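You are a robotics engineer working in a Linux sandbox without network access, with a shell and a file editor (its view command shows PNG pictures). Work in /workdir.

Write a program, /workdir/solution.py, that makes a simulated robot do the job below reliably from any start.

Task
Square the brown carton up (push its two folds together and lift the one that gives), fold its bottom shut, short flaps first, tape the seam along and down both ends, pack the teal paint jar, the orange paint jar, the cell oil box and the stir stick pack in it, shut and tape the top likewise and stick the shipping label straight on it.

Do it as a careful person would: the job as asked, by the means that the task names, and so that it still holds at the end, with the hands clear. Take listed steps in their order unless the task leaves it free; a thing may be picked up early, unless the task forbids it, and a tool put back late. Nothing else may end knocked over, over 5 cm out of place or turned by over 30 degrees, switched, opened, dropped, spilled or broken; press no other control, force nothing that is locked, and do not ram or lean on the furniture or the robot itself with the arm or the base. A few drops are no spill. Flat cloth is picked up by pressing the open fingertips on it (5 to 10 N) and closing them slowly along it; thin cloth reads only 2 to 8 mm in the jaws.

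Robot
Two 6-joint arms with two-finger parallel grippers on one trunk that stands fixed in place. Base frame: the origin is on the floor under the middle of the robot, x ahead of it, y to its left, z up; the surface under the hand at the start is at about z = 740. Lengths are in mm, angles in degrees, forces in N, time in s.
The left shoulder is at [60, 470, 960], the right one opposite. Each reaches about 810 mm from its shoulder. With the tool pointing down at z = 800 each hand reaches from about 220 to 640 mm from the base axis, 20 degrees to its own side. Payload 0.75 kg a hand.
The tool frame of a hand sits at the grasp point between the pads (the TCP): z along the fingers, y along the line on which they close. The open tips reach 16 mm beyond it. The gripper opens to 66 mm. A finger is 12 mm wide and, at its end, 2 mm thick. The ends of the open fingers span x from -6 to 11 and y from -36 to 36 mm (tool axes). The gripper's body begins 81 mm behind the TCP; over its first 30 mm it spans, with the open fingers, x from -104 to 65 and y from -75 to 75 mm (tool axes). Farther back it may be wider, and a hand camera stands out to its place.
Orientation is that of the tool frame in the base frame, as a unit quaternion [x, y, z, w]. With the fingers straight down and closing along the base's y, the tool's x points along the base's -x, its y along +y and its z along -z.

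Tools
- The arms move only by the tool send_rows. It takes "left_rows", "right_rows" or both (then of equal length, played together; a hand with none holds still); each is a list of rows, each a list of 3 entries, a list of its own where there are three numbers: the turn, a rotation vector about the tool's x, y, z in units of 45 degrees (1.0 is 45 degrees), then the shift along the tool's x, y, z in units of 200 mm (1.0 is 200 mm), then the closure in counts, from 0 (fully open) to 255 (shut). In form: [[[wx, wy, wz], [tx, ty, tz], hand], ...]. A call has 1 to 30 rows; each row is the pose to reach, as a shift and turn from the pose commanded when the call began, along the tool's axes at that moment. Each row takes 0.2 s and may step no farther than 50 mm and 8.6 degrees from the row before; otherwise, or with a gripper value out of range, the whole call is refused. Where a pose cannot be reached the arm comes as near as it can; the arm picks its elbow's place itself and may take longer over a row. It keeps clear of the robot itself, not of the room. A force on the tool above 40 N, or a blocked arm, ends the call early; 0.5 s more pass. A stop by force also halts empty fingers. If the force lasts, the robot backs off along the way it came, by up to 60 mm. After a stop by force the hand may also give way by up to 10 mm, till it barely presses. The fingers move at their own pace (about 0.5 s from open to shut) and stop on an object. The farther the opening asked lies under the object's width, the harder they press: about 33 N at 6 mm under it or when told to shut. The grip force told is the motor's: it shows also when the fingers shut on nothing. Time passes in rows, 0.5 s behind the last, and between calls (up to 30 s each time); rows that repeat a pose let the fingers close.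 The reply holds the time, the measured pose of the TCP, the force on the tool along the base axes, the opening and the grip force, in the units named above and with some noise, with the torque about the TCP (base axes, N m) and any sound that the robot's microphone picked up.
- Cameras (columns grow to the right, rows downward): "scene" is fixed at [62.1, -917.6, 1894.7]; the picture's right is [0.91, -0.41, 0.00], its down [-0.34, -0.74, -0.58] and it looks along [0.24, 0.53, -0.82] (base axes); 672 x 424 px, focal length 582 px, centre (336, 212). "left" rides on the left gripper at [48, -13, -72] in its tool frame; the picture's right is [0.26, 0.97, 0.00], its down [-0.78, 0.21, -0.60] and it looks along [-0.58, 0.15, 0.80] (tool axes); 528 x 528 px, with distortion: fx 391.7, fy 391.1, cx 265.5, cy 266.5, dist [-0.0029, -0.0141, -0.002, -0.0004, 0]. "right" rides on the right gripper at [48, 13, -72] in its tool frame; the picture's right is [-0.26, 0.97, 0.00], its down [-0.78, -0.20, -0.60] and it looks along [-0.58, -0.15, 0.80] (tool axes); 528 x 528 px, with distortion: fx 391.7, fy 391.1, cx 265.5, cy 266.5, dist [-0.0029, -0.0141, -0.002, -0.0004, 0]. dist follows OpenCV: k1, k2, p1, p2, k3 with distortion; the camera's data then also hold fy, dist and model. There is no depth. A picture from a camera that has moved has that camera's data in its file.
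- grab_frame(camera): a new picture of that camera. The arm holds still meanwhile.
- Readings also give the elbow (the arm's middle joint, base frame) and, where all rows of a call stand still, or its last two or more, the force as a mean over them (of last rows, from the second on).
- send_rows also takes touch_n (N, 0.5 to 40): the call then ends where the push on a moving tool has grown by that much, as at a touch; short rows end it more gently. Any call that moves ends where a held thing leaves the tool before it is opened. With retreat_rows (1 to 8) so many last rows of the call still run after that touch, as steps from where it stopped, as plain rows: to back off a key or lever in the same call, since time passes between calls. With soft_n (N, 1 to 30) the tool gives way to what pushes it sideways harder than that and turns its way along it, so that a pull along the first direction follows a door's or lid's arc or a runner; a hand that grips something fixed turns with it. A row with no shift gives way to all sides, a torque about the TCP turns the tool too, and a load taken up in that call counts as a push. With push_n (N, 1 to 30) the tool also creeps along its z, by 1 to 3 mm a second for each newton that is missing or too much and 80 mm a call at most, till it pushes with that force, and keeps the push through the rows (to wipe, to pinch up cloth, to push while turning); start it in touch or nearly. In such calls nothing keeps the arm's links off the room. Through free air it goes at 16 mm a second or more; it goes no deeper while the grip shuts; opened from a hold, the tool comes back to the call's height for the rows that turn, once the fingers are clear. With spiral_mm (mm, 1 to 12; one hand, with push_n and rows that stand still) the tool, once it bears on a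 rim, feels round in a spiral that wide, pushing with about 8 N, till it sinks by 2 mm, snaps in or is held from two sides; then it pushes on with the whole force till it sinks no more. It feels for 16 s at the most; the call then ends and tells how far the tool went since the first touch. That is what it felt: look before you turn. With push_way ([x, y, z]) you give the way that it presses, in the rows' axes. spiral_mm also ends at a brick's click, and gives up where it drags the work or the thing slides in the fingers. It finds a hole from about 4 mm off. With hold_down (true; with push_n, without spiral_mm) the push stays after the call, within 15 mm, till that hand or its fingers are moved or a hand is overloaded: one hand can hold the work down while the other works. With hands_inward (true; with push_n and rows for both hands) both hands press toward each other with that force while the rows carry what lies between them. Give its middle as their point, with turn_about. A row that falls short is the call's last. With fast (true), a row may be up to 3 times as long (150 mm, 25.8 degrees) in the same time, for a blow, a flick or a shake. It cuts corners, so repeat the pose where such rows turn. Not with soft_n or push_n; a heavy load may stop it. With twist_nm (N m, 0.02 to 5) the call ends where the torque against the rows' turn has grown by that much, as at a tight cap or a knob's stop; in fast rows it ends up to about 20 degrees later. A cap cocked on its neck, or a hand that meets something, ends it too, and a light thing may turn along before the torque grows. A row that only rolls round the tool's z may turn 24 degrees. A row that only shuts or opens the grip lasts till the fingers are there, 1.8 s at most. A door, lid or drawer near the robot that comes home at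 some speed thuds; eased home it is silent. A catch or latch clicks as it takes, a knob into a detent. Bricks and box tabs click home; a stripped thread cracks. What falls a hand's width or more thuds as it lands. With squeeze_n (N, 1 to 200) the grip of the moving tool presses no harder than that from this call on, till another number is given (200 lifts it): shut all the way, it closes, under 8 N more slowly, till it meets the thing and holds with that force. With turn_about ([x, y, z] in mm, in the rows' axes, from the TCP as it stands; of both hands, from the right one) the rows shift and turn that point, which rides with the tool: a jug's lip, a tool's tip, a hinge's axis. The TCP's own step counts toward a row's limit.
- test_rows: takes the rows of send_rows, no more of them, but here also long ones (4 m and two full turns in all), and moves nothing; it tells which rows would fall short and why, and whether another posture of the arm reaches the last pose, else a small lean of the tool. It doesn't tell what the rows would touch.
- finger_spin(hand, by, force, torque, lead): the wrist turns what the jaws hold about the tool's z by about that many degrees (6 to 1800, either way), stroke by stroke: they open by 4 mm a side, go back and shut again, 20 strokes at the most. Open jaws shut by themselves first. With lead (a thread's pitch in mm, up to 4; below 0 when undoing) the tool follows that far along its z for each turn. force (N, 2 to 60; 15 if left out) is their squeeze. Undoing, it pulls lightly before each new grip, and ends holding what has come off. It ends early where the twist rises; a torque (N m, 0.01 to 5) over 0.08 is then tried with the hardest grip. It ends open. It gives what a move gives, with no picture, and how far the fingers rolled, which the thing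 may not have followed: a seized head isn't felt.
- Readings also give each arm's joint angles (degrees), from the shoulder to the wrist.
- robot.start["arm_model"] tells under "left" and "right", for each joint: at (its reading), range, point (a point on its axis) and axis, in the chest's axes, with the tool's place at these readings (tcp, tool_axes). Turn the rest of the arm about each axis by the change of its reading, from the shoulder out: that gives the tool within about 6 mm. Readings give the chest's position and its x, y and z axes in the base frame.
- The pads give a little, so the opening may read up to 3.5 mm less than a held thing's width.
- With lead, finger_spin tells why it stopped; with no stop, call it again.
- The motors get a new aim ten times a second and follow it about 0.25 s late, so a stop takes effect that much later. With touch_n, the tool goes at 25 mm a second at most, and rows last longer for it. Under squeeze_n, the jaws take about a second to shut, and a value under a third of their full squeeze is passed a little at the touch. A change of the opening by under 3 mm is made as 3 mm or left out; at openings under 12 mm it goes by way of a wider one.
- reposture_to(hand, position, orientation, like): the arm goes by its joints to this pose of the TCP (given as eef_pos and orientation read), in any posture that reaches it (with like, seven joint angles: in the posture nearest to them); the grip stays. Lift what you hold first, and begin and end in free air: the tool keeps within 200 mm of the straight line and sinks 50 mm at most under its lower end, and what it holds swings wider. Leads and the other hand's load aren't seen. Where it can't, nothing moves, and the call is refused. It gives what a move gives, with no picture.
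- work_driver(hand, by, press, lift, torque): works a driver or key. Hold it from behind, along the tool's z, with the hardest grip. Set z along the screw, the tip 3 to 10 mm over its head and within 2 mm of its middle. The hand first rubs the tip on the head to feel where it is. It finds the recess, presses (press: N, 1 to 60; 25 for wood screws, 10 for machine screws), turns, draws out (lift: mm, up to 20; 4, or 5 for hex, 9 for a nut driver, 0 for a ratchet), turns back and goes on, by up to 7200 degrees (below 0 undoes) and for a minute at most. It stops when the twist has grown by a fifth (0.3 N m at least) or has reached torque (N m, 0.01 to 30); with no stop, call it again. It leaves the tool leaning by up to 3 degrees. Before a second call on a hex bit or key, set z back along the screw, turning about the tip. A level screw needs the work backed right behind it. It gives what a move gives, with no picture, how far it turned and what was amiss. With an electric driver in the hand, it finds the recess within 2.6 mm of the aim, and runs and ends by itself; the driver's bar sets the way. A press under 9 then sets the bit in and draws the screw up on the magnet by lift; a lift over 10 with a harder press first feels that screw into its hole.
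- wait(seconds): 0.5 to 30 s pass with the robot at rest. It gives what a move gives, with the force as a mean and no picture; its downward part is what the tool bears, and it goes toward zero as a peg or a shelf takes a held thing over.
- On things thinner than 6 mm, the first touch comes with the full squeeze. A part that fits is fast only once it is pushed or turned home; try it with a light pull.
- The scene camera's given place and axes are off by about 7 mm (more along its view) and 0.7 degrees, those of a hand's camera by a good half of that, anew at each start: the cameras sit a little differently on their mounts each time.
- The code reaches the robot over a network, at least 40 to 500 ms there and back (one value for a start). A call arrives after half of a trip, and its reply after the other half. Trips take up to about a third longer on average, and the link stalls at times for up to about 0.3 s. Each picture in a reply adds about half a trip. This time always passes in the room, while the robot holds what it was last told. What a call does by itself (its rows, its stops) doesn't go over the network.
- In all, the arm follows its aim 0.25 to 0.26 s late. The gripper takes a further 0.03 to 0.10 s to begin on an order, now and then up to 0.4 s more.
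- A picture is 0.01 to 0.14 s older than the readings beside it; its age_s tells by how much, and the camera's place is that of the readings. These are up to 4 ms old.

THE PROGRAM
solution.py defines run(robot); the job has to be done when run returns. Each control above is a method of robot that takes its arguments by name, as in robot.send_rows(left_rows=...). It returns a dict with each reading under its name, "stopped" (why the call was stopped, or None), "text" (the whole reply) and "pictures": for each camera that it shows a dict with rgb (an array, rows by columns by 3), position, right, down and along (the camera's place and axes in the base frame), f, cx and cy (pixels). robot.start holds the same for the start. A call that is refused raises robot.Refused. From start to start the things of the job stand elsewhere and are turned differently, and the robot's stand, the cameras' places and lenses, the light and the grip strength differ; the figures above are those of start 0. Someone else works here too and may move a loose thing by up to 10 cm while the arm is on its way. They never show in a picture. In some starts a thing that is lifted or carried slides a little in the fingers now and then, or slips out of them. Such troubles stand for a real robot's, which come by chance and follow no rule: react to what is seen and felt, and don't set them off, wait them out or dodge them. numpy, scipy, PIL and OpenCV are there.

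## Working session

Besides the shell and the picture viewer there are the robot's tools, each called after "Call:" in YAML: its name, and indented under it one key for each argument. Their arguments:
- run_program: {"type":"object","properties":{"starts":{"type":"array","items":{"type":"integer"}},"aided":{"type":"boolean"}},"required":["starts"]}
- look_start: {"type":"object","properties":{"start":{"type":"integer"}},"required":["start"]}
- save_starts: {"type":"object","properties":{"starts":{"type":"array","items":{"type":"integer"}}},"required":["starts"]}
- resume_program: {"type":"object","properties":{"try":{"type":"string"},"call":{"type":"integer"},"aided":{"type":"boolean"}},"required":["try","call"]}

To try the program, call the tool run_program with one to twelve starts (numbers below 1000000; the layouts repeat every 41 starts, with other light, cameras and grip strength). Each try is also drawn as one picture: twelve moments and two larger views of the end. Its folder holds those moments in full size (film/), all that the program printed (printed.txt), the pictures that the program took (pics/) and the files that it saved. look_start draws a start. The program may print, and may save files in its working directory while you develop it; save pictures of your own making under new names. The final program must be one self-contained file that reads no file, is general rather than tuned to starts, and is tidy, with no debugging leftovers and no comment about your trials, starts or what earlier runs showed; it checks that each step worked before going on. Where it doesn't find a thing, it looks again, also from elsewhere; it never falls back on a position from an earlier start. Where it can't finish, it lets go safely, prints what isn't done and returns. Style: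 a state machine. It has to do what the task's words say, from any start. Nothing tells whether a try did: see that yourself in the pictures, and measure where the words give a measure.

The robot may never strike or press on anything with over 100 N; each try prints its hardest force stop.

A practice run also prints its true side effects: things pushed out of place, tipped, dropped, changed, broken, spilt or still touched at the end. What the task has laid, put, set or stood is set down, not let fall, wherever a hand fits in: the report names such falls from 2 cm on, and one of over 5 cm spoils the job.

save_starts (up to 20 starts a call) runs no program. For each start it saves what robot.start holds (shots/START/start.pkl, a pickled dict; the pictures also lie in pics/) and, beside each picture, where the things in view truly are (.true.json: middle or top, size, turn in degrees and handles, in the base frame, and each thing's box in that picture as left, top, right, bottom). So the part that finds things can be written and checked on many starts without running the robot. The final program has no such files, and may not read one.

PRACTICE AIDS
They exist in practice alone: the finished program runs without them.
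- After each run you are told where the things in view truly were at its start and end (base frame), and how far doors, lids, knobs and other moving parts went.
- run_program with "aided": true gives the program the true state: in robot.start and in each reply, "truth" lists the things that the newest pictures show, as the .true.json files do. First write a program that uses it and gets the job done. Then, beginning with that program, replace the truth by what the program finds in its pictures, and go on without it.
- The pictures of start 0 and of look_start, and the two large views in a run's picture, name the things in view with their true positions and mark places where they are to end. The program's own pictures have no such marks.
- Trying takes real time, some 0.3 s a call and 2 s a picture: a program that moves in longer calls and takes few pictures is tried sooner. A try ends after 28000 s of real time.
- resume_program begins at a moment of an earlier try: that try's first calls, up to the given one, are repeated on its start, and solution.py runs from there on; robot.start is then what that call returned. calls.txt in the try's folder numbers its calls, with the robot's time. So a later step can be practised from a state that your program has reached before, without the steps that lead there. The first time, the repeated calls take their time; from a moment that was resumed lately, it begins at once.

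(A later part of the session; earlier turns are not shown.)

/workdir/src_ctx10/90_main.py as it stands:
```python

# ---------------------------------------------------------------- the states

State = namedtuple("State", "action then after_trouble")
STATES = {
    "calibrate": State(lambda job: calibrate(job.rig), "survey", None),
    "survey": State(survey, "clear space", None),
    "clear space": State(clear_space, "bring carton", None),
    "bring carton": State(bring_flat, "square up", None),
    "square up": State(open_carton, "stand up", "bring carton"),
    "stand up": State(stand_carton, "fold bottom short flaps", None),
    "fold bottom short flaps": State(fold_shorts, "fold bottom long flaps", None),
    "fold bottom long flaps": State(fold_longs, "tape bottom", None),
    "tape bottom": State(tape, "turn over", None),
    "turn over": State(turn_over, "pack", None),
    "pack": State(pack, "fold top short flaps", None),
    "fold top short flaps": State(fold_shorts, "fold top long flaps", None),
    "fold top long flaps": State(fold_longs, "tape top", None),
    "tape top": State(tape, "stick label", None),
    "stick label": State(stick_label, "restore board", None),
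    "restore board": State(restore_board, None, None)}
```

```bash
cd /workdir && wc -l src/*.py && cat dev/exp.py && cat src/78_label.py src/90_main.py
```

```text
  128 src/00_head.py
  182 src/10_arm.py
  171 src/20_rig.py
   73 src/25_route.py
  223 src/30_calib.py
  205 src/40_vision.py
  112 src/50_model.py
  160 src/65_job.py
  159 src/68_room.py
  139 src/70_erect.py
  185 src/72_flaps.py
  146 src/74_tape.py
  182 src/76_pack.py
   87 src/78_label.py
   75 src/90_main.py
 2227 total
from hook import *
FIRST='pack orange jar'; LAST=None
def run(robot):
    j=begin(robot); D.top=True; D.tries=2
    steps(j,FIRST or getattr(j,'state','calibrate'),LAST)


# ---------------------------------------------------------------- the label

LABEL_LINE = -34        # beside the seam, on the near flap


def label_way(box, off, roll):
    """The hand's way that lets the label's free end touch first and then lays
    the rest down taut. The fingers point off the label's length by an angle."""
    return [tips_at(box.at(s, LABEL_LINE, h), box.aim(180 + off, 20, roll))
            for s, h in ((26, 80), (26, 47), (33, 32), (38, 18), (41, 5))]


def take_label(job):
    """Pinch the end that stands out from the feeder and peel the label off.
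    Returns how it is held."""
    rig, left = job.rig, job.left
    label = frame(job.find_again(LABEL, left, distance=300), LABEL_HEIGHT)
    along = label.R[:, 0]

    def way(off, roll):
        bite = tips_at(label.at((-41, 0, -1)),
                       aim(azimuth(along) + off, 20, roll))
        return [bite.shifted(up * UP - back * along) for back, up in (
            (40, 60), (35, 0), (0, 0), (10, 25), (30, 115))
        ] + label_way(job.box, off, roll)

    left.grip = closure(24)
    ways = {grip: way(*grip) for grip in product((-20, -35, -5, 10), (90, -90))}
    poses, above = job.enter(left, *ways.values(), enough=8), left.goal
    rig.reach(left, poses[1])
    job.confirm(LABEL, None, within=8)
    rig.go(left, poses[2], mm=8, relax=False)
    job.grasp(left, above)
    rig.go(left, poses[3], mm=5)
    rig.go(left, poses[4], mm=10)
    return next(grip for grip in ways if ways[grip] is poses)


def lay_label(job, grip):
    rig, left = job.rig, job.left
    rig.go(left, label_way(job.box, *grip)[0], mm=20)
    job.find_box(job.right)
    poses = label_way(job.box, *grip)
    rig.reach(left, poses[0], mm=20)
    del job.taken[left]
    rig.go(left, poses[1:], mm=5, relax=False)


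def press_label(job):
    """Press the label on; the left hand lets go once the far end is fast."""
    rig, left, right, box = job.rig, job.left, job.right, job.box

    def at(s, h, axes):
        return tips_at(box.at(s, LABEL_LINE, h), axes)

    def dab(*places):
        for s in places:
            rig.go(right, at(s, 12, right.target.R), mm=15)
            rig.go(right, at(s, 1, right.target.R), mm=5, push={right: -7 * UP})
            rig.go(right, at(s, 14, right.target.R), mm=8)

    right.grip = closure(40)
    poses = job.enter(right, *[
        [at(s, h, box.aim(0, 64, roll)) for s, h in ((-48, 50), (-48, 2), (48, 2))]
        for roll in (0, 180)])
    dab(-46, -22)
    rig.grip(left, closure(10))
    rig.go(left, [left.target.backed(22).raised(3),
                  left.target.backed(30).raised(60)], mm=8)
    job.park(left)
    dab(2, 26, 49)
    rig.go(right, poses[0])


def stick_label(job):
    place_box(job, spot_for(job), 30, 8)
    lay_label(job, take_label(job))
    press_label(job)
    job.find_box()
    box = job.box
    views = [job.rig.look(arm) for arm in job.rig.arms]
    found = fit(STUCK, (*box.at(0, LABEL_LINE, 0)[:2], box.seam), views)
    require(found.quality > SURE, "the label is not on the carton")
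    if abs(found.values[2] - box.seam) > 6:
        print("the label is on, but not straight")


# ---------------------------------------------------------------- the states

def let_go(job):
    """Put back what the hands hold and take them clear of the work."""
    rig = job.rig
    job.taken = {arm: taken for arm, taken in job.taken.items()
                 if arm.gap > taken.gap - 8}
    for arm in rig.arms:
        if arm not in job.taken:
            arm.carry()
            with suppress(Trouble):
                rig.grip(arm, closure(arm.gap + 12), relax=True, squeeze_n=200)
    for arm in (job.right, job.left):
        steep = arm.target.R[2, 2] < -.8
        with suppress(Trouble):
            if arm.tips[2] < TABLE + 270 and not steep:
                rig.go(arm, arm.target.backed(45), mm=15)
        with suppress(Trouble):
            while headroom(arm, arm.goal, job.heaps) < 10:
                rig.go(arm, arm.target.raised(50), mm=15)
        with suppress(Trouble):
            if arm in job.taken:
                job.put_back(arm)
            job.park(arm)


# What a state does, the next state, and the state to go on from after trouble.
State = namedtuple("State", "action then retry", defaults=[None])
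STATES = {
    "calibrate": State(lambda job: calibrate(job.rig), "survey"),
    "survey": State(survey, "clear space"),
    "clear space": State(clear_space, "bring carton"),
    "bring carton": State(bring_flat, "square up"),
    "square up": State(open_carton, "stand up", "bring carton"),
    "stand up": State(stand_carton, "fold bottom short flaps"),
    "fold bottom short flaps": State(fold_shorts, "fold bottom long flaps"),
    "fold bottom long flaps": State(fold_longs, "tape bottom"),
    "tape bottom": State(tape, "turn over"),
    "turn over": State(turn_over, "pack teal jar"),
    "pack teal jar": State(partial(pack, good=GOODS[0]), "pack orange jar"),
    "pack orange jar": State(partial(pack, good=GOODS[1]), "pack cell oil"),
    "pack cell oil": State(partial(pack, good=GOODS[2]), "pack stir sticks"),
    "pack stir sticks": State(partial(pack, good=GOODS[3]), "fold top short flaps"),
    "fold top short flaps": State(fold_shorts, "fold top long flaps"),
    "fold top long flaps": State(fold_longs, "tape top"),
    "tape top": State(tape, "stick label"),
    "stick label": State(stick_label, "restore board"),
    "restore board": State(restore_board, None)}
ATTEMPTS = 4


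def step(job, name, troubles):
    """Work one state. Returns the next one, or None at the end."""
    state = STATES[name]
    try:
        state.action(job)
        return state.then
    except Trouble as trouble:
        print(f"{name}: {trouble}")
    troubles[name] += 1
    if troubles[name] < ATTEMPTS:
        let_go(job)
        return state.retry or name
    print("not done:", ", ".join(list(STATES)[list(STATES).index(name):]))
    return None


def run(robot):
    job, troubles = Job(robot), Counter()
    name = "calibrate"
    while name:
        name = step(job, name, troubles)
    let_go(job)
```

```bash
cd /workdir && cat src/00_head.py src/10_arm.py src/20_rig.py src/25_route.py
```

```text
"""Erect, fill, tape and label a carton with two soft arms.

Lengths are in mm, angles in degrees, forces in N, all in the base frame.
"""
from collections import Counter, namedtuple
from contextlib import suppress
from functools import lru_cache, partial
from itertools import product

import cv2
import numpy as np
from scipy import sparse
from scipy.spatial.transform import Rotation

TABLE = 740.0


class Trouble(Exception):
    """A step did not work out."""


def require(ok, otherwise):
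    if not ok:
        raise Trouble(otherwise)


# ---------------------------------------------------------------- geometry

def vec(*values):
    return np.array(values, float)


UP = vec(0, 0, 1)
norm = np.linalg.norm


def unit(v):
    return np.asarray(v, float) / norm(v)


def sin(angle):
    return np.sin(np.radians(angle))


def cos(angle):
    return np.cos(np.radians(angle))


def wrap(angle, period=360):
    return (angle + period / 2) % period - period / 2


def heading(angle):
    return vec(cos(angle), sin(angle), 0)


def azimuth(v):
    return np.degrees(np.arctan2(v[1], v[0]))


def rot_x(a):
    return np.array([[1, 0, 0], [0, cos(a), -sin(a)], [0, sin(a), cos(a)]])


def rot_y(a):
    return np.array([[cos(a), 0, sin(a)], [0, 1, 0], [-sin(a), 0, cos(a)]])


def rot_z(a):
    return np.array([[cos(a), -sin(a), 0], [sin(a), cos(a), 0], [0, 0, 1]])


def turn(rotation_vector):
    return Rotation.from_rotvec(rotation_vector, degrees=True).as_matrix()


def rotvec(matrix):
    return Rotation.from_matrix(matrix).as_rotvec(degrees=True)


def aim(az, dip, roll=0):
    """Tool axes for fingers that point toward az and dip below the level.

    At roll 0 the jaws close level and the camera hangs below the fingers.
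    """
    return rot_z(az) @ rot_y(dip - 90) @ np.diag([-1., 1, -1]) @ rot_z(roll)


class Pose(namedtuple("Pose", "p R")):
    """A place p and axes R."""

    def at(self, local):
        return self.p + np.asarray(local, float) @ self.R.T

    def local(self, point):
        return (point - self.p) @ self.R

    def shifted(self, shift):
        return Pose(self.p + shift, self.R)

    def raised(self, height):
        return self.shifted(UP * height)

    def backed(self, distance):
        return self.shifted(-distance * self.R[:, 2])

    def turned(self, rotation, pivot):
        return Pose(pivot + rotation @ (self.p - pivot), rotation @ self.R)

    def then(self, other):
        return Pose(self.at(other.p), self.R @ other.R)

    def inverse(self):
        return Pose(-self.p @ self.R, self.R.T)

    def apart(self, other):
        return norm(other.p - self.p), norm(rotvec(self.R.T @ other.R))

    def toward(self, other, share):
        return Pose(self.p + share * (other.p - self.p),
                    self.R @ turn(share * rotvec(self.R.T @ other.R)))


def tips_at(point, axes):
    """The tool pose that has the middle of the fingertips at a point."""
    return Pose(point - 16 * axes[:, 2], axes)


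# ---------------------------------------------------------------- the arms

OPEN, SHUT = 0, 255
JOINT_LOW = vec(-172, -100, 5, -172, -102, -172)
JOINT_HIGH = vec(172, 68, 175, 172, 123, 172)
COMPLIANCE = vec(.8, .127, .155, .88, .38, 2.9)     # degrees per N m of load
OWN_SAG = vec(0, .18, .08, .6, .4, .2)              # per N m of own weight
FRICTION = vec(.08, .33, .36, .17, .18, .2)         # degrees of dead band
GEAR_FRICTION = vec(0, .06, .02, 0, 0, 0)           # more per N m
UPPER_ARM, FOREARM, HAND, CRANK = 305.94, 300.0, 199.9, 11.31
TOOL_AXES = aim(0, 0)


def closure(gap):
    """The gripper value for an opening in mm."""
    return int(np.clip(255 * (1 - gap / 66), OPEN, SHUT))


class Arm:
    """One arm. Its joint angles and poses are true ones: read plus offset."""

    def __init__(self, name):
        self.name = name
        self.side = 1 if name == "right" else -1
        self.shoulder = vec(60, -470 * self.side, 960)
        self.offset = np.zeros(6)
        self.mount_error = np.zeros(6)
        self.bias = np.zeros(6)         # lead learnt from the last errors
        self.push = np.zeros(3)         # force that the hand is to exert
        self.lean = np.zeros(6)         # the way each joint last turned
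        self.grip = OPEN
        self.sent = None                # the command that rows start from
        self.goal = None                # joint angles aimed at
        self.carry()

    def carry(self, weight=0.0, centre=(0, 0, 0), outline=()):
        """Note what is held; its centre and outline are in the tool's axes."""
        self.load, self.held = (weight, centre), list(outline)
        self.pusher = np.zeros(3)       # the point that exerts the push

    def read(self, reply):
        name = self.name
        raw = np.delete(reply[name + "_joint angles"], 2)
        self.told = Pose(vec(*reply[name + "_eef_pos"]), Rotation.from_quat(
            reply[name + "_orientation"]).as_matrix())
        self.q = self.nearby(raw, self.told) + self.offset
        self.pose = self.forward(self.q)
        self.force = vec(*reply[name + "_ft_force"])
        self.gap = reply[name + "_finger_gap"]

    def nearby(self, q, pose):
        """Joint angles next to q that put the tool at the pose."""
        here, jacobian = self.forward(q), self.jacobian(q)
        miss = np.r_[np.degrees(pose.p - here.p) / 1000,
                     rotvec(pose.R @ here.R.T)]
        return q + np.linalg.solve(
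            jacobian.T @ jacobian + 1e-3 * np.eye(6), jacobian.T @ miss)

    def links(self, q):
        """The joints' axes, a point on each, and the tool's pose."""
        waist = rot_z(self.side * q[0])
        elbow = self.shoulder + waist @ rot_y(q[1]) @ vec(60, 0, 300)
        forearm = waist @ rot_y(q[1] + q[2] - 90)
        wrist = elbow + FOREARM * forearm[:, 0]
        rolled = forearm @ rot_x(self.side * q[3])
        hand = rolled @ rot_y(q[4]) @ rot_x(self.side * q[5])
        axes = np.array([self.side * UP, waist[:, 1], waist[:, 1],
                         self.side * forearm[:, 0], rolled[:, 1],
                         self.side * hand[:, 0]])
        points = np.array([self.shoulder] * 2 + [elbow] + [wrist] * 3)
        return axes, points, Pose(wrist + HAND * hand[:, 0], hand @ TOOL_AXES)

    def forward(self, q):
        return self.links(q)[2]

    def jacobian(self, q, point=None):
        """Shift (m) of a point on the tool and its turn, per joint radian."""
        axes, points, tool = self.links(q)
        lever = ((tool.p if point is None else point) - points) / 1000
        return np.c_[np.cross(axes, lever), axes].T

    def postures(self, pose):
        """The joint angles, with the wrist either way, that reach a pose."""
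        wrist = pose.p - HAND * pose.R[:, 2] - self.shoulder
        c = (wrist @ wrist - UPPER_ARM ** 2 - FOREARM ** 2) / (
            2 * UPPER_ARM * FOREARM)
        if abs(c) > 1:
            return []
        bend = np.degrees(np.arccos(c))
        rise = (azimuth([norm(wrist[:2]), wrist[2]])
                + azimuth([UPPER_ARM + FOREARM * c, FOREARM * sin(bend)]))
        m = (rot_z(azimuth(wrist)) @ rot_y(bend - rise)).T @ pose.R \
            @ TOOL_AXES.T
        pitch = np.degrees(np.arccos(np.clip(m[0, 0], -1, 1)))
        found = [vec(self.side * azimuth(wrist), 90 - CRANK - rise,
                     bend + CRANK,
                     self.side * azimuth([-s * m[2, 0], s * m[1, 0]]),
                     s * pitch,
                     self.side * azimuth([s * m[0, 2], s * m[0, 1]]))
                 for s in (1, -1)]
        return [q for q in found if self.margin(q) >= 0]

    def margin(self, q):
        """How far the nearest joint is from its limit."""
        raw = q - self.offset
        return min((raw - JOINT_LOW).min(), (JOINT_HIGH - raw).min())

    def follow(self, q, poses):
        """Joint angles along the poses, going on from q; None if it jumps."""
        path = []
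        for pose in poses:
            options = self.postures(pose)
            if not options:
                return None
            best = min(options, key=lambda x: np.abs(x - q).sum())
            if np.abs(best - q).max() > (50 if abs(q[4]) > 8 else 100):
                return None
            path.append(best)
            q = best
        return path

    def command(self, q):
        """The pose to ask for so that the arm rests at q and pushes so."""
        axes, points, tool = self.links(q)
        elbow, wrist = points[2:4]

        def torque(weight, centre):
            return np.cross(centre - points, -weight * UP / 1000).dot(
                axes.T).diagonal()

        upper = torque(7.8, (self.shoulder + 3 * elbow) / 4)
        lower = torque(7.2, .4 * elbow + .6 * wrist)
        own = (upper * (np.arange(6) < 2) + lower * (np.arange(6) < 3)
               + torque(7, tool.at((-8, 0, -113))))
        held = torque(self.load[0], tool.at(self.load[1]))
        friction = FRICTION + GEAR_FRICTION * np.abs(own + held)
        pushing = self.push @ self.jacobian(q, tool.at(self.pusher))[:3]
        return self.forward(
            q - self.offset + self.bias + friction * self.lean - OWN_SAG * own
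            + COMPLIANCE * (pushing - held))

    def give_up(self):
        """Aim at where the arm is, with no lead."""
        self.bias, self.lean = np.zeros((2, 6))
        self.goal, self.push = self.q, np.zeros(3)
        self.sent = self.command(self.q)

    @property
    def target(self):
        return self.forward(self.goal)

    @property
    def tips(self):
        return self.pose.at((0, 0, 16))

    @property
    def lag(self):
        """How far the fingertips are from their aim."""
        return norm(self.tips - self.target.at((0, 0, 16)))


def spread(waypoints, mm, deg):
    """Poses in small steps along lists of waypoints that are run together."""
    rows = []
    for i in range(max(map(len, waypoints)) - 1):
        legs = [(w[min(i, len(w) - 1)], w[min(i + 1, len(w) - 1)])
                for w in waypoints]
        length = max(np.max(np.divide(a.apart(b), (mm, deg))) for a, b in legs)
        steps = max(1, int(np.ceil(length - 1e-6)))
        rows += [[a.toward(b, k / steps) for a, b in legs]
                 for k in range(1, steps + 1)]
    return [list(path) for path in zip(*rows)]


def eased(start, path):
    """The joint path with shorter steps at both of its ends."""
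    before = path[-2] if len(path) > 1 else start
    first = [start + .4 * (path[0] - start)] if len(path) > 1 else []
    last = [before + share * (path[-1] - before) for share in (.55, .85, 1)]
    return first + path[:-1] + last


# ---------------------------------------------------------------- moving

class Stopped(Trouble):
    """A move was ended early."""


class Rig:
    """Both arms, driven to true poses."""

    def __init__(self, robot):
        self.robot = robot
        self.left, self.right = self.arms = Arm("left"), Arm("right")
        self.scene_error = np.zeros(6)
        self.greys = {}
        self.heard = []
        self.take(robot.start)
        for arm in self.arms:
            arm.sent, arm.goal = arm.told, arm.q
            arm.mount = arm.told.inverse().then(
                camera_pose(robot.start["pictures"][arm.name]))

    def take(self, reply):
        self.reply = reply
        self.heard.append(str(reply.get("heard") or ""))
        for arm in self.arms:
            arm.read(reply)
        return reply

    def call(self, control, **arguments):
        try:
            return self.take(getattr(self.robot, control)(**arguments))
        except self.robot.Refused as refusal:
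            raise Stopped(refusal) from None

    def wait(self):
        self.call("wait", seconds=.5)

    def anchor(self, arm):
        """Command the present pose absolutely, so that rows start from it."""
        arm.give_up()
        try:
            self.call("reposture_to", hand=arm.name, position=arm.sent.p.tolist(),
                      orientation=Rotation.from_matrix(arm.sent.R).as_quat().tolist(),
                      like=np.insert(arm.goal - arm.offset, 2, 0).tolist())
        except Stopped:
            arm.sent = arm.told

    def play(self, paths, push=None, relax=False, **options):
        """Run joint paths of equal length, {arm: [angles]}, together.

        push, {arm: force}, is built up on the way; relax lets former pushes
        and the learnt lead die away.
        """
        commands = []
        for arm, path in paths.items():
            poses, bias, before = [arm.sent], arm.bias, arm.push
            after = (push or {}).get(arm, before * (not relax))
            for k, q in enumerate(path, 1):
                share = k / len(path)
                arm.lean = np.clip(arm.lean + (q - arm.goal) / .1, -1, 1)
                arm.bias = bias * (1 - share * relax)
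                arm.push = before + share * (after - before)
                arm.goal = q
                poses.append(arm.command(q))
            commands.append(poses)
        commands = spread(commands, 48, 8.3)
        for first in range(0, len(commands[0]), 30):
            rows = {}
            for arm, poses in zip(paths, commands):
                poses = poses[first:first + 30]
                steps = [arm.sent.inverse().then(pose) for pose in poses]
                rows[arm.name + "_rows"] = [
                    [(rotvec(s.R) / 45).tolist(), (s.p / 200).tolist(),
                     arm.grip] for s in steps]
                arm.sent = poses[-1]
            reply = self.call("send_rows", **rows, **options)
            if reply["stopped"] or "out of reach" in reply["text"]:
                for arm in self.arms:
                    self.anchor(arm)
                raise Stopped(reply["stopped"] or "a pose was out of reach")

    def plan(self, left, right, mm, deg):
        """Joint paths along straight lines through the waypoints."""
        ways = {arm: [arm.target] + ([way] if isinstance(way, Pose) else way)
                for arm, way in zip(self.arms, (left, right)) if way}
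        paths = {}
        for arm, poses in zip(ways, spread(list(ways.values()), mm, deg)):
            start = arm.follow(arm.q, [arm.target])
            arm.goal = start[0] if start else arm.goal
            paths[arm] = arm.follow(arm.goal, poses)
            if paths[arm] is None:
                raise Trouble(f"the {arm.name} arm cannot follow its path")
        joints = np.hstack([[arm.goal] + path for arm, path in paths.items()])
        joints = np.vstack([
            np.linspace(a, b, 2 + int(np.abs(b - a).max() / (1.5 * deg)))[1:]
            for a, b in zip(joints, joints[1:])])
        return dict(zip(paths, map(list, np.hsplit(joints, len(paths)))))

    def move(self, left=None, right=None, mm=30, deg=7, relax=True, **options):
        """Go through a pose or a list of poses with either arm or both."""
        paths = self.plan(left, right, mm, deg)
        self.play({arm: eased(arm.goal, path) for arm, path in paths.items()},
                  relax=relax, **options)

    def go(self, arm, way, **options):
        self.move(**{arm.name: way}, **options)

    def learn(self, arm, gain):
        """Add a share of the joints' errors to the lead."""
        error = arm.goal - arm.q
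        if np.abs(error[[3, 5]]).max() > 12:
            wrong = arm.pose.inverse().then(arm.target)
            error = arm.nearby(arm.q, arm.pose.then(wrong)) - arm.q
        overshot = error * arm.lean < -.12
        arm.lean = np.where(np.abs(error) > .12, np.sign(error), arm.lean)
        arm.bias = arm.bias + gain * error * np.where(overshot, .5, 1)

    def settle(self, *arms, within=1.8, tries=1, gain=.9):
        """Close in on the poses aimed at."""
        for _ in range(tries):
            off = [arm for arm in arms if arm.lag > within]
            if not off:
                return
            for arm in off:
                self.learn(arm, gain)
            self.play({arm: [arm.goal] * 2 for arm in off})

    def reach(self, arm, way, **options):
        self.go(arm, way, **options)
        self.settle(arm)

    def track(self, left=None, right=None, gain=.7, limit=26, mm=20, push=None):
        """Follow poses one by one against loads; False if they are too great."""
        ways = {arm: way for arm, way in zip(self.arms, (left, right)) if way}
        for i in range(max(map(len, ways.values()))):
            step = [way and way[min(i, len(way) - 1)] for way in (left, right)]
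            self.play(self.plan(*step, mm, 6), push)
            if any(norm(arm.force) > limit or arm.lag > 25 for arm in ways):
                return False
            for arm in ways:
                self.learn(arm, gain)
        return True

    def grip(self, arm, value, **options):
        arm.grip = value
        self.play({arm: [arm.goal] * 3}, **options)

    def swing(self, left=None, right=None):
        """Go to postures by the joints."""
        goals = {arm: q for arm, q in zip(self.arms, (left, right))
                 if q is not None}
        steps = 1 + int(max(np.abs((q - arm.goal) / (4, 4, 4, 6, 6, 7)).max()
                            for arm, q in goals.items()))
        self.play({arm: eased(arm.goal, [
            arm.goal + (q - arm.goal) * k / steps for k in range(1, steps + 1)])
            for arm, q in goals.items()}, relax=True)
        for arm, q in goals.items():
            if arm.pose.apart(arm.target)[0] > 20:
                self.anchor(arm)
                self.play({arm: eased(arm.goal, [q])})

    def look(self, arm=None):
        """A picture from an arm's camera, or from the scene camera."""
        name = arm.name if arm else "scene"
        view = View(self.robot.grab_frame(camera=name)["pictures"][name], arm)
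        view.correct(self.scene_error if arm is None
                     else np.r_[arm.offset, arm.mount_error])
        view.grey = self.greys.get(arm)
        return view


# ---------------------------------------------------------------- routes

HAND_POINTS = np.array(
    [(x, y, z) for x, half, depths in (
        (-22, 75, (-81, -111)), (22, 75, (-81, -111)), (65, 28, (-81, -111)),
        (-104, 25, (-81, -130)), (-32, 42, (-140, -220)),
        (32, 42, (-140, -220)), (0, 36, (16,)))
     for y in (-half, half) for z in depths], float)
PLATFORM = vec(195, 0, 833)     # the upper front edge of the robot's own stand


def headroom(arm, q, heaps):
    """How far the hand and what it holds stay above the platform, the things
    on the table, the leaflet behind them, and heaps (centre, radius)."""
    points = arm.forward(q).at(np.vstack([HAND_POINTS, *arm.held]))
    floor = np.maximum(TABLE + np.where(points[:, 0] < 215, 97, 80),
                       TABLE + 2 * (points[:, 0] - 610))
    for centre, radius in heaps:
        outside = np.maximum(0, norm((points - centre)[:, :2], axis=1) - radius)
        floor = np.maximum(floor, centre[2] - 3 * outside)
    return (points[:, 2] - floor).min()


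def branches(arm, poses):
    """(margin, first posture) for the ways to run through the poses."""
    dense = spread([[poses[0]] + list(poses)], 25, 6)[0]
    room = min((pose.at(HAND_POINTS) - PLATFORM)[:, ::2].max(1).min()
               for pose in dense)
    found = []
    for q in arm.postures(poses[0]):
        path = arm.follow(q, dense)
        if path and room > 0:
            found.append((min(min(arm.margin(x), abs(x[4]) + 3,
                                  x[2] - CRANK - 5, room) for x in path), q))
    return found


def ease(arm, *options):
    """The margin with which an arm can run through the best list of poses."""
    return max([margin for poses in options
                for margin, _ in branches(arm, poses)], default=-1)


def choose(arm, options, enough=15):
    """The list of poses, and its first posture, that suits the arm best."""
    rated = [(min(margin, enough) - .02 * np.abs(q - arm.goal).sum() - .3 * i,
              i, q) for i, poses in enumerate(options)
             for margin, q in branches(arm, poses)]
    if not rated:
        raise Trouble(f"out of the {arm.name} arm's reach")
    _, i, q = max(rated, key=lambda entry: entry[0])
    return options[i], q


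def route(arm, goal, heaps):
    """Postures by which the arm swings to the goal and keeps its headroom."""
    def lifted(q, by):
        return q + vec(0, -.55, -.3, 0, 0, 0) * by

    need = min(10, headroom(arm, arm.goal, heaps) - 8,
               headroom(arm, goal, heaps) - 8)
    middle = (arm.goal + goal) / 2
    ways = [[]] + [[lifted(middle, by)] for by in (10, 20, 35)] + [
        [lifted(arm.goal, by), lifted(goal, by)] for by in (10, 20, 35, 50)]
    for way in ways:
        stops = [arm.goal] + way + [goal]
        if all(headroom(arm, q, heaps) >= need and arm.margin(q) >= 0
               for a, b in zip(stops, stops[1:])
               for q in np.linspace(a, b, 12)):
            return stops[1:]
    raise Trouble(f"no free way for the {arm.name} arm")
```

```bash
cd /workdir && cat src/50_model.py src/65_job.py src/68_room.py
```

```text
# ---------------------------------------------------------------- the carton

LONG, SHORT, WALL, FLAP, CARD = 210.0, 150.0, 101.0, 75.0, 3.5
HALF_LONG, HALF_SHORT = LONG / 2 + CARD, SHORT / 2 + CARD
SEAM = 140          # the seam's azimuth in which the gun can run along it
STAND_Y = -220      # as far right as the left hand can work
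RELAY = 208         # where, along the seam, goods pass from hand to hand
NEAR, FAR = RIGHT, LEFT = -1, 1


class Box:
    """The standing carton. s runs along its seam toward the robot's left, n
    across it away from the robot, and h up from the top of its shut flaps."""

    def __init__(self, x, y, seam, top):
        self.seam, self.top = seam, top
        self.centre = vec(x, y, top)
        self.along, self.across = heading(self.seam), heading(self.seam - 90)

    def at(self, s, n, h):
        return self.centre + s * self.along + n * self.across + h * UP

    def aim(self, off_seam, dip, roll=0):
        return aim(self.seam + off_seam, dip, roll)

    def on_short(self, end, angle, radius, n=0.0):
        """A point just outside the short flap that is folded by an angle."""
        inward = radius * sin(angle) - 5 * cos(angle)
        return self.at(end * (LONG / 2 + 2 - inward), n,
                       radius * cos(angle) + 4 * sin(angle) - 5)

    def on_long(self, side, angle, radius, s=0.0):
        inward = radius * sin(angle) - 5 * cos(angle)
        return self.at(s, side * (SHORT / 2 + 2 - inward),
                       radius * cos(angle) + 2 * sin(angle) - 2)


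ON_FLAPS, ON_BOTTOM = TABLE + 178.8, TABLE + 106.5      # heights of its top


# A good's size is its length, its width in the jaws and its height. The jaws
# take it so far ahead of its middle and bring it to a place in the carton (s, n,
# height over the table) that is out of the short flaps' way. facing and dip
# tell how the hand fits in there.
Good = namedtuple("Good", "name colour size round ahead place facing dip")
GOODS = (
    Good("teal paint jar", TEAL, (54, 54, 42), True, 0, (17, 42, 10), -90, 68),
    Good("orange paint jar", ORANGE, (54, 54, 42), True, 0, (16, -26, 10), 90, 68),
    Good("cell oil box", PURPLE, (75, 40, 36), False, 0, (10, -31, 50), 90, 68),
    Good("stir stick pack", YELLOW, (105, 40, 26), False, 30, (-41, 41, 22), -90, 68))


def cuboid(length, width, low, high):
    return np.array(list(product((-length / 2, length / 2),
                                 (-width / 2, width / 2), (low, high))))


def drum(diameter, low, high):
    return np.array([diameter / 2 * heading(angle) + z * UP
                     for angle in range(0, 360, 15) for z in (low, high)])


def good_shape(good, foot):
    length, width, height = good.size
    parts = ([drum(50, 0, 31), drum(width, 31, height)] if good.round
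             else [cuboid(length, width, 0, height)])
    return Shape(good.name, good.colour, 1 if good.round else 180,
                 lambda: [part + foot * UP for part in parts])


def lying_tube(skew):
    rise = SHORT * vec(cos(skew), 0, sin(skew))
    return [np.vstack([base, base + rise]) - (SHORT / 2, 0, 0)
            for base in (cuboid(LONG + 3 + 4 * sin(skew), WALL, 0, 6),
                         cuboid(LONG - 5 + 12 * sin(skew), WALL + 2 * FLAP, 0, 6))]


def standing_tube(top, left, right):
    """The carton with its upper short flaps at two angles. Its values are its
    skew and the angles of the long flaps."""
    def flap(az, half, width, angle, hinge):
        plate = cuboid(CARD, width, 0, FLAP) @ rot_y(-angle).T
        return (plate + (half + CARD / 2, 0, top - TABLE - hinge)) @ rot_z(az).T

    def parts(skew, near, far):
        return [part + np.outer(part[:, 1], (sin(skew), cos(skew) - 1, 0))
                for part in (
                    cuboid(2 * HALF_LONG, 2 * HALF_SHORT, 1, top - TABLE - 5),
                    flap(90, SHORT / 2, LONG, near, 3),
                    flap(-90, SHORT / 2, LONG, far, 3),
                    flap(0, LONG / 2, SHORT - 4, left, 7),
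                    flap(180, LONG / 2, SHORT - 4, right, 7))]

    return Shape("carton", BROWN, 180, parts)


ALL_UP, SHORTS_DOWN = (0, 0, 0, 0), (0, 0, 88, 88)
SPRUNG, ALL_DOWN = (45, 45, 88, 88), (88, 88, 90, 90)

FLAT_HALF = vec((LONG + SHORT) / 2, WALL / 2 + FLAP)
BOARD_TOP, FLAT_TOP, HANDLE_HEIGHT, LABEL_HEIGHT = 8, 12, 37, 75
FLAT = Shape("flat carton", BROWN, 180, lambda: lying_tube(2))
LYING = Shape("opened carton", BROWN, 360, lying_tube)
BOARD = Shape("order board", BROWN, 180,
              lambda longer: [cuboid(195 + longer, 195 - longer, 0, BOARD_TOP)])
LABEL = Shape("label", WHITE, 180,
              lambda: [cuboid(114, 76, LABEL_HEIGHT - .5, LABEL_HEIGHT)])
STUCK = Shape("label on the carton", WHITE, 180,
              lambda: [cuboid(114, 76, 106, 106.5)])
GUN = Shape("tape gun", RED, 360, lambda: [cuboid(128, 18, 23, 51) + (3, 0, 0),
                                           drum(72, 62, 63) + (126, 27, 0)])


# ---------------------------------------------------------------- the job

OVERVIEW = {"left": (48, 70), "right": (-18, 18, 48)}
SURE = .42          # the quality from which on a fit counts
Taken = namedtuple("Taken", "above grasp gap")


def check_grip(arm, name, width):
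    require(width / 3 < arm.gap < width + 8, f"the {name} is not held")


class Job:
    """What is known of the work, and the moves that all steps share."""

    def __init__(self, robot):
        self.rig = Rig(robot)
        self.left, self.right = self.rig.arms
        self.seen = {}              # each thing's last values, by its name
        self.heaps = []
        self.spot = None            # where the carton is shut and taped
        self.box = None
        self.flaps = ALL_UP
        self.taken = {}             # where each hand took what it holds
        self.doubted = np.zeros(2)  # where a thing was last missed
        self.board_home = None

    def swing(self, arm, posture):
        for stop in route(arm, posture, self.heaps):
            self.rig.swing(**{arm.name: stop})

    def enter(self, arm, *options, enough=15):
        """Swing to the start of the best of some lists of poses; return it."""
        poses, posture = choose(arm, options, enough)
        self.swing(arm, posture)
        return poses

    def park(self, *arms):
        for arm in arms:
            if np.abs(arm.goal - PARK).max() > 1:
                self.swing(arm, PARK)

    def grasp(self, arm, above, **options):
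        """Shut the hand, which has come down from the posture above."""
        self.rig.grip(arm, SHUT, **options)
        self.taken[arm] = Taken(above, arm.target, arm.gap)

    def put_back(self, arm):
        """Return what a hand holds to where it was taken."""
        above, grasp, _ = self.taken[arm]
        self.swing(arm, above)
        self.rig.go(arm, grasp.raised(55), mm=15)
        arm.carry()
        self.rig.go(arm, grasp, mm=8)
        del self.taken[arm]
        self.rig.grip(arm, OPEN, squeeze_n=200)
        self.rig.go(arm, arm.forward(above), mm=20)

    def watch(self, arm, point, distance, az=None):
        """Take a picture with the point a little above the fingertips."""
        def facing(dip):
            axes = aim(azimuth(point - arm.shoulder) if az is None else az, dip)
            camera = Pose(np.zeros(3), axes).then(arm.mount)
            sight = camera.R @ unit((0, -.22, 1))
            return [Pose(point - distance * sight - camera.p, axes)]

        arm.grip = OPEN
        self.enter(arm, *map(facing, (80, 70, 60, 50, 90)))
        return self.rig.look(arm)

    def overview(self, *arms):
        """Pictures of the table from high up, and from the scene camera."""
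        views = []
        for arm in arms:
            arm.grip = OPEN
            for waist in OVERVIEW[arm.name]:
                self.swing(arm, vec(waist, -17, 90, 0, 106, 0))
                views.append(self.rig.look(arm))
            self.park(arm)
        return views + [self.rig.look()]

    def locate(self, shape, guess, *arms, distance=430):
        """Find a thing near a guess, and failing that anywhere."""
        middle = np.vstack(placed(shape, guess)).mean(0)
        views = [self.watch(arm, middle, distance) for arm in arms]
        views.append(self.rig.look())
        found = fit(shape, guess, views)
        if found.quality < .6:
            found = max(found, search(shape, views, *guess[3:], near=guess),
                        key=lambda entry: entry.quality)
        if found.quality < SURE:
            found = search(shape, self.overview(*arms), *guess[3:])
        require(found.quality >= SURE, f"the {shape.name} is not to be seen")
        values = self.seen[shape.name] = found.values
        values[2] = guess[2] + wrap(values[2] - guess[2], shape.period)
        return values

    def find_again(self, shape, *arms, **options):
        return self.locate(shape, self.seen[shape.name], *arms, **options)

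    def confirm(self, shape, *arms, within=12):
        """Make sure, without moving, that a thing is still where it was. A
        doubt that a proper look has already cleared does not count again."""
        values = self.seen[shape.name]
        found = fit(shape, values, [self.rig.look(arm) for arm in arms], 20, 99)
        if found.quality > .3 and norm((found.values - values)[:2]) < within:
            return found.values
        if norm(values[:2] - self.doubted) < 5:
            return values
        self.doubted = values[:2].copy()
        raise Trouble(f"the {shape.name} seems to have moved")

    def stands(self, box):
        self.box = box
        self.heaps = [(box.at(0, 0, FLAP * cos(min(self.flaps))), 135)]
        return box

    def find_box(self, *arms):
        """Look at the standing carton. While its flaps are up it may be askew;
        it is then taken as it will stand when squared up from its far wall."""
        box = self.box
        x, y, seam, skew, *flaps = self.locate(
            standing_tube(box.top, *self.flaps[2:]),
            (*box.centre[:2], box.seam, 0, *self.flaps[:2]),
            *arms or self.rig.arms)
        centre = vec(x, y, 0)
        if self.flaps == ALL_UP:
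            centre -= rot_z(seam) @ vec(sin(skew), cos(skew) - 1, 0) * SHORT / 2
        self.stands(Box(*centre[:2], seam, box.top))
        return flaps

    def confirm_box(self, *arms):
        self.confirm(standing_tube(self.box.top, *self.flaps[2:]), *arms, None)


def survey(job):
    """Find all things, and choose where to work."""
    views = job.overview(job.left, job.right)

    def find(shape, *values, near=None):
        found = search(shape, views, *values, near=near)
        for arm, y in ((job.right, -600), (job.right, -250), (job.left, 50)):
            if found.quality < SURE:
                views.append(job.watch(arm, vec(470, y, TABLE), 430))
                job.park(arm)
                found = search(shape, views, *values, near=near)
        require(found.quality >= SURE, f"the {shape.name} is not to be seen")
        job.seen[shape.name] = found.values
        return found.values

    goods = [find(good_shape(good, BOARD_TOP)) for good in GOODS]
    job.board_home = find(BOARD, 0, near=np.median(goods, axis=0))
    label, flat = find(LABEL), find(FLAT)
    find(GUN)
    label[2] = wrap(label[2], 180)
    if slits(views, flat, 30) > slits(views, flat, -30):
        flat[2] -= 180
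    job.spot = vec(np.clip(table_edge(views) + 122, 350, 415),
                   np.clip(label[1], -140, -120), TABLE)


# ---------------------------------------------------------------- making room

def sliding(arm, track):
    """The options to run the fingertips along points, at slopes that grip."""
    az = azimuth(np.mean(track, axis=0) - arm.shoulder)
    points = [track[0] + 100 * UP, *track, track[-1] + 100 * UP]
    return [[tips_at(point, aim(az, dip, roll)) for point in points]
            for dip, roll in ((88, 0), (79, 0), (49, 90), (49, -90))]


def track_of(local, old, new):
    """The way of a point on a thing that goes from old values to new ones."""
    return [frame(values).at(local) for values in np.linspace(old, new, 5)]


def slide(job, tracks, force=19):
    """Press fingertips on a loose thing and take it along, {arm: points}."""
    rig = job.rig
    ways = {}
    for arm, track in tracks.items():
        arm.grip = SHUT
        ways[arm] = job.enter(arm, *sliding(arm, track), enough=8)

    def all_go(part, drag=None, **options):
        push = {arm: force * (drag * heading(azimuth(track[-1] - track[0])) - UP)
                for arm, track in tracks.items() if drag is not None}
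        rig.move(**{arm.name: part(way) for arm, way in ways.items()},
                 push=push, **options)

    all_go(lambda way: way[1].raised(12), mm=20)
    rig.settle(*ways, within=3)
    all_go(lambda way: way[1], 0, mm=6, relax=False)
    all_go(lambda way: way[1], .2, relax=False)
    all_go(lambda way: way[2:-1], .42, mm=12, relax=False)
    all_go(lambda way: way[-2], 0, relax=False)
    all_go(lambda way: way[-1], mm=20)


def shift(job, local, old, new):
    """Slide a thing with the hand that reaches, or else a part of the way.
    Returns its new values."""
    track = track_of(local, old, new)
    margins = {arm: ease(arm, *sliding(arm, track)[:2]) for arm in job.rig.arms}
    idle, arm = sorted(margins, key=margins.get)
    if margins[arm] < 5 and norm((new - old)[:2]) > 30:
        return shift(job, local, old, old + .7 * (new - old))
    job.park(idle)
    slide(job, {arm: track})
    return new


def slide_box(job, place):
    """Slide the shut carton to a place, with a hand on each long flap."""
    old, new = (vec(*box.centre[:2], box.seam) for box in (job.box, place))
    height = place.top - TABLE
    slide(job, {job.left: track_of((80, -22, height), old, new),
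                job.right: track_of((-80, 22, height), old, new)}, 13)
    job.stands(place)


def move_board(job, goal, local):
    """Slide the order board to a place, by a point on it."""
    for _ in range(5):
        board = job.seen[BOARD.name]
        if norm(goal - board[:2]) < 16:
            return
        guess = shift(job, (*local[:2], BOARD_TOP), board, vec(*goal, *board[2:]))
        job.park(job.right)
        job.locate(BOARD, guess, job.left)
    raise Trouble("the order board does not follow the fingers")


def clear_space(job):
    """Slide the order board out of the way of the work. It stays straight if
    it is taken at its centre of weight, which lies toward the jars."""
    board = job.seen[BOARD.name]
    jars = np.mean([frame(job.seen[good.name]).p for good in GOODS if good.round], 0)
    move_board(job, vec(board[0], max(board[1], STAND_Y + 372)),
               16 * unit(frame(board).local(jars)))
    for good in GOODS:
        job.seen[good.name][:2] += (job.seen[BOARD.name] - board)[:2]


def surroundings(job):
    """Points on the rims of what the flat carton has to keep clear of."""
    def rim(shape, middle, length, width):
        corners = cuboid(length, width, 0, 0)[[0, 2, 6, 4, 0]] + (*middle, 0)
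        return frame(job.seen[shape.name]).at(
            np.vstack(np.linspace(corners[:-1], corners[1:], 8)))

    return np.vstack([rim(LABEL, (15, 0), 144, 118), rim(BOARD, (0, 0), 200, 200),
                      rim(GUN, (93, 17), 350, 180),
                      np.linspace((200, -600, 0), (200, 100, 0), 30)])


def two_tracks(job, old, new):
    """The ways of both hands' fingertips that turn the flat carton, with the
    left hand as far from the goods as it reaches."""
    left, right = job.rig.arms
    points = [vec(s, w, FLAT_TOP) for s in range(-150, 151, 30)
              for w in range(-90, 91, 30)]
    for point in sorted(points, key=lambda p: np.max(track_of(p, old, new), 0)[1]):
        track = track_of(point, old, new)
        if ease(left, *sliding(left, track)) > 7:
            other = point - 170 * unit(point * (1, 1, 0) - (1, 0, 0))
            return {left: track, right: track_of(other, old, new)}
    return None


def bring_flat(job):
    """Slide the flat carton to where both hands can open it."""
    left, right = job.rig.arms
    home = vec(job.spot[0], STAND_Y - 5, -90)
    places = [home + (dx, dy, 0) for dx in range(-15, 150, 15)
              for dy in range(-150, 60, 15)]
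    things = surroundings(job)

    def overlap(values):
        outside = np.abs(frame(values).local(things)[:, :2]) - FLAT_HALF
        return max(0, 8 - outside.max(1).min())

    def cost(new):
        return norm((new - home) * (1, 1, 4)) + 3 * sum(
            map(overlap, np.linspace(flat, new, 5)[1:]))

    for _ in range(8):
        flat = job.find_again(FLAT, left, right, distance=480)
        flat[2] = home[2] + wrap(flat[2] - home[2])
        off = flat - home
        if (abs(off[2]) < 18 and off[0] < 70 and overlap(flat) < 6
                and ease(left, *blocking_ways(left, flat)) > 10):
            return
        new, turned = (min([vec(x, y, yaw) for x, y, _ in places], key=cost)
                       for yaw in (flat[2], flat[2] - np.clip(off[2], -45, 45)))
        tracks = abs(off[2]) > 5 and two_tracks(job, flat, turned)
        if tracks:
            new = turned
        else:
            job.park(left)
            tracks = {right: track_of((0, 0, FLAT_TOP), flat, new)}
        slide(job, tracks)
        job.seen[FLAT.name] = new
    raise Trouble("the flat carton cannot be brought within reach")


def restore_board(job):
    """Slide the order board back, after the carton if that is in its way."""
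    home, box = job.board_home, job.box
    board = job.find_again(BOARD, job.left)
    if norm((board - home)[:2]) < 25:
        return
    overlap = box.centre[1] + 150 - placed(BOARD, home)[0][:, 1].min()
    if overlap > 10:
        carton = vec(*box.centre[:2], box.seam)
        shift(job, (0, 0, box.top - TABLE), carton, carton - (0, overlap, 0))
        job.stands(Box(carton[0], carton[1] - overlap, box.seam, box.top))
    move_board(job, home[:2], (0, 0))
```

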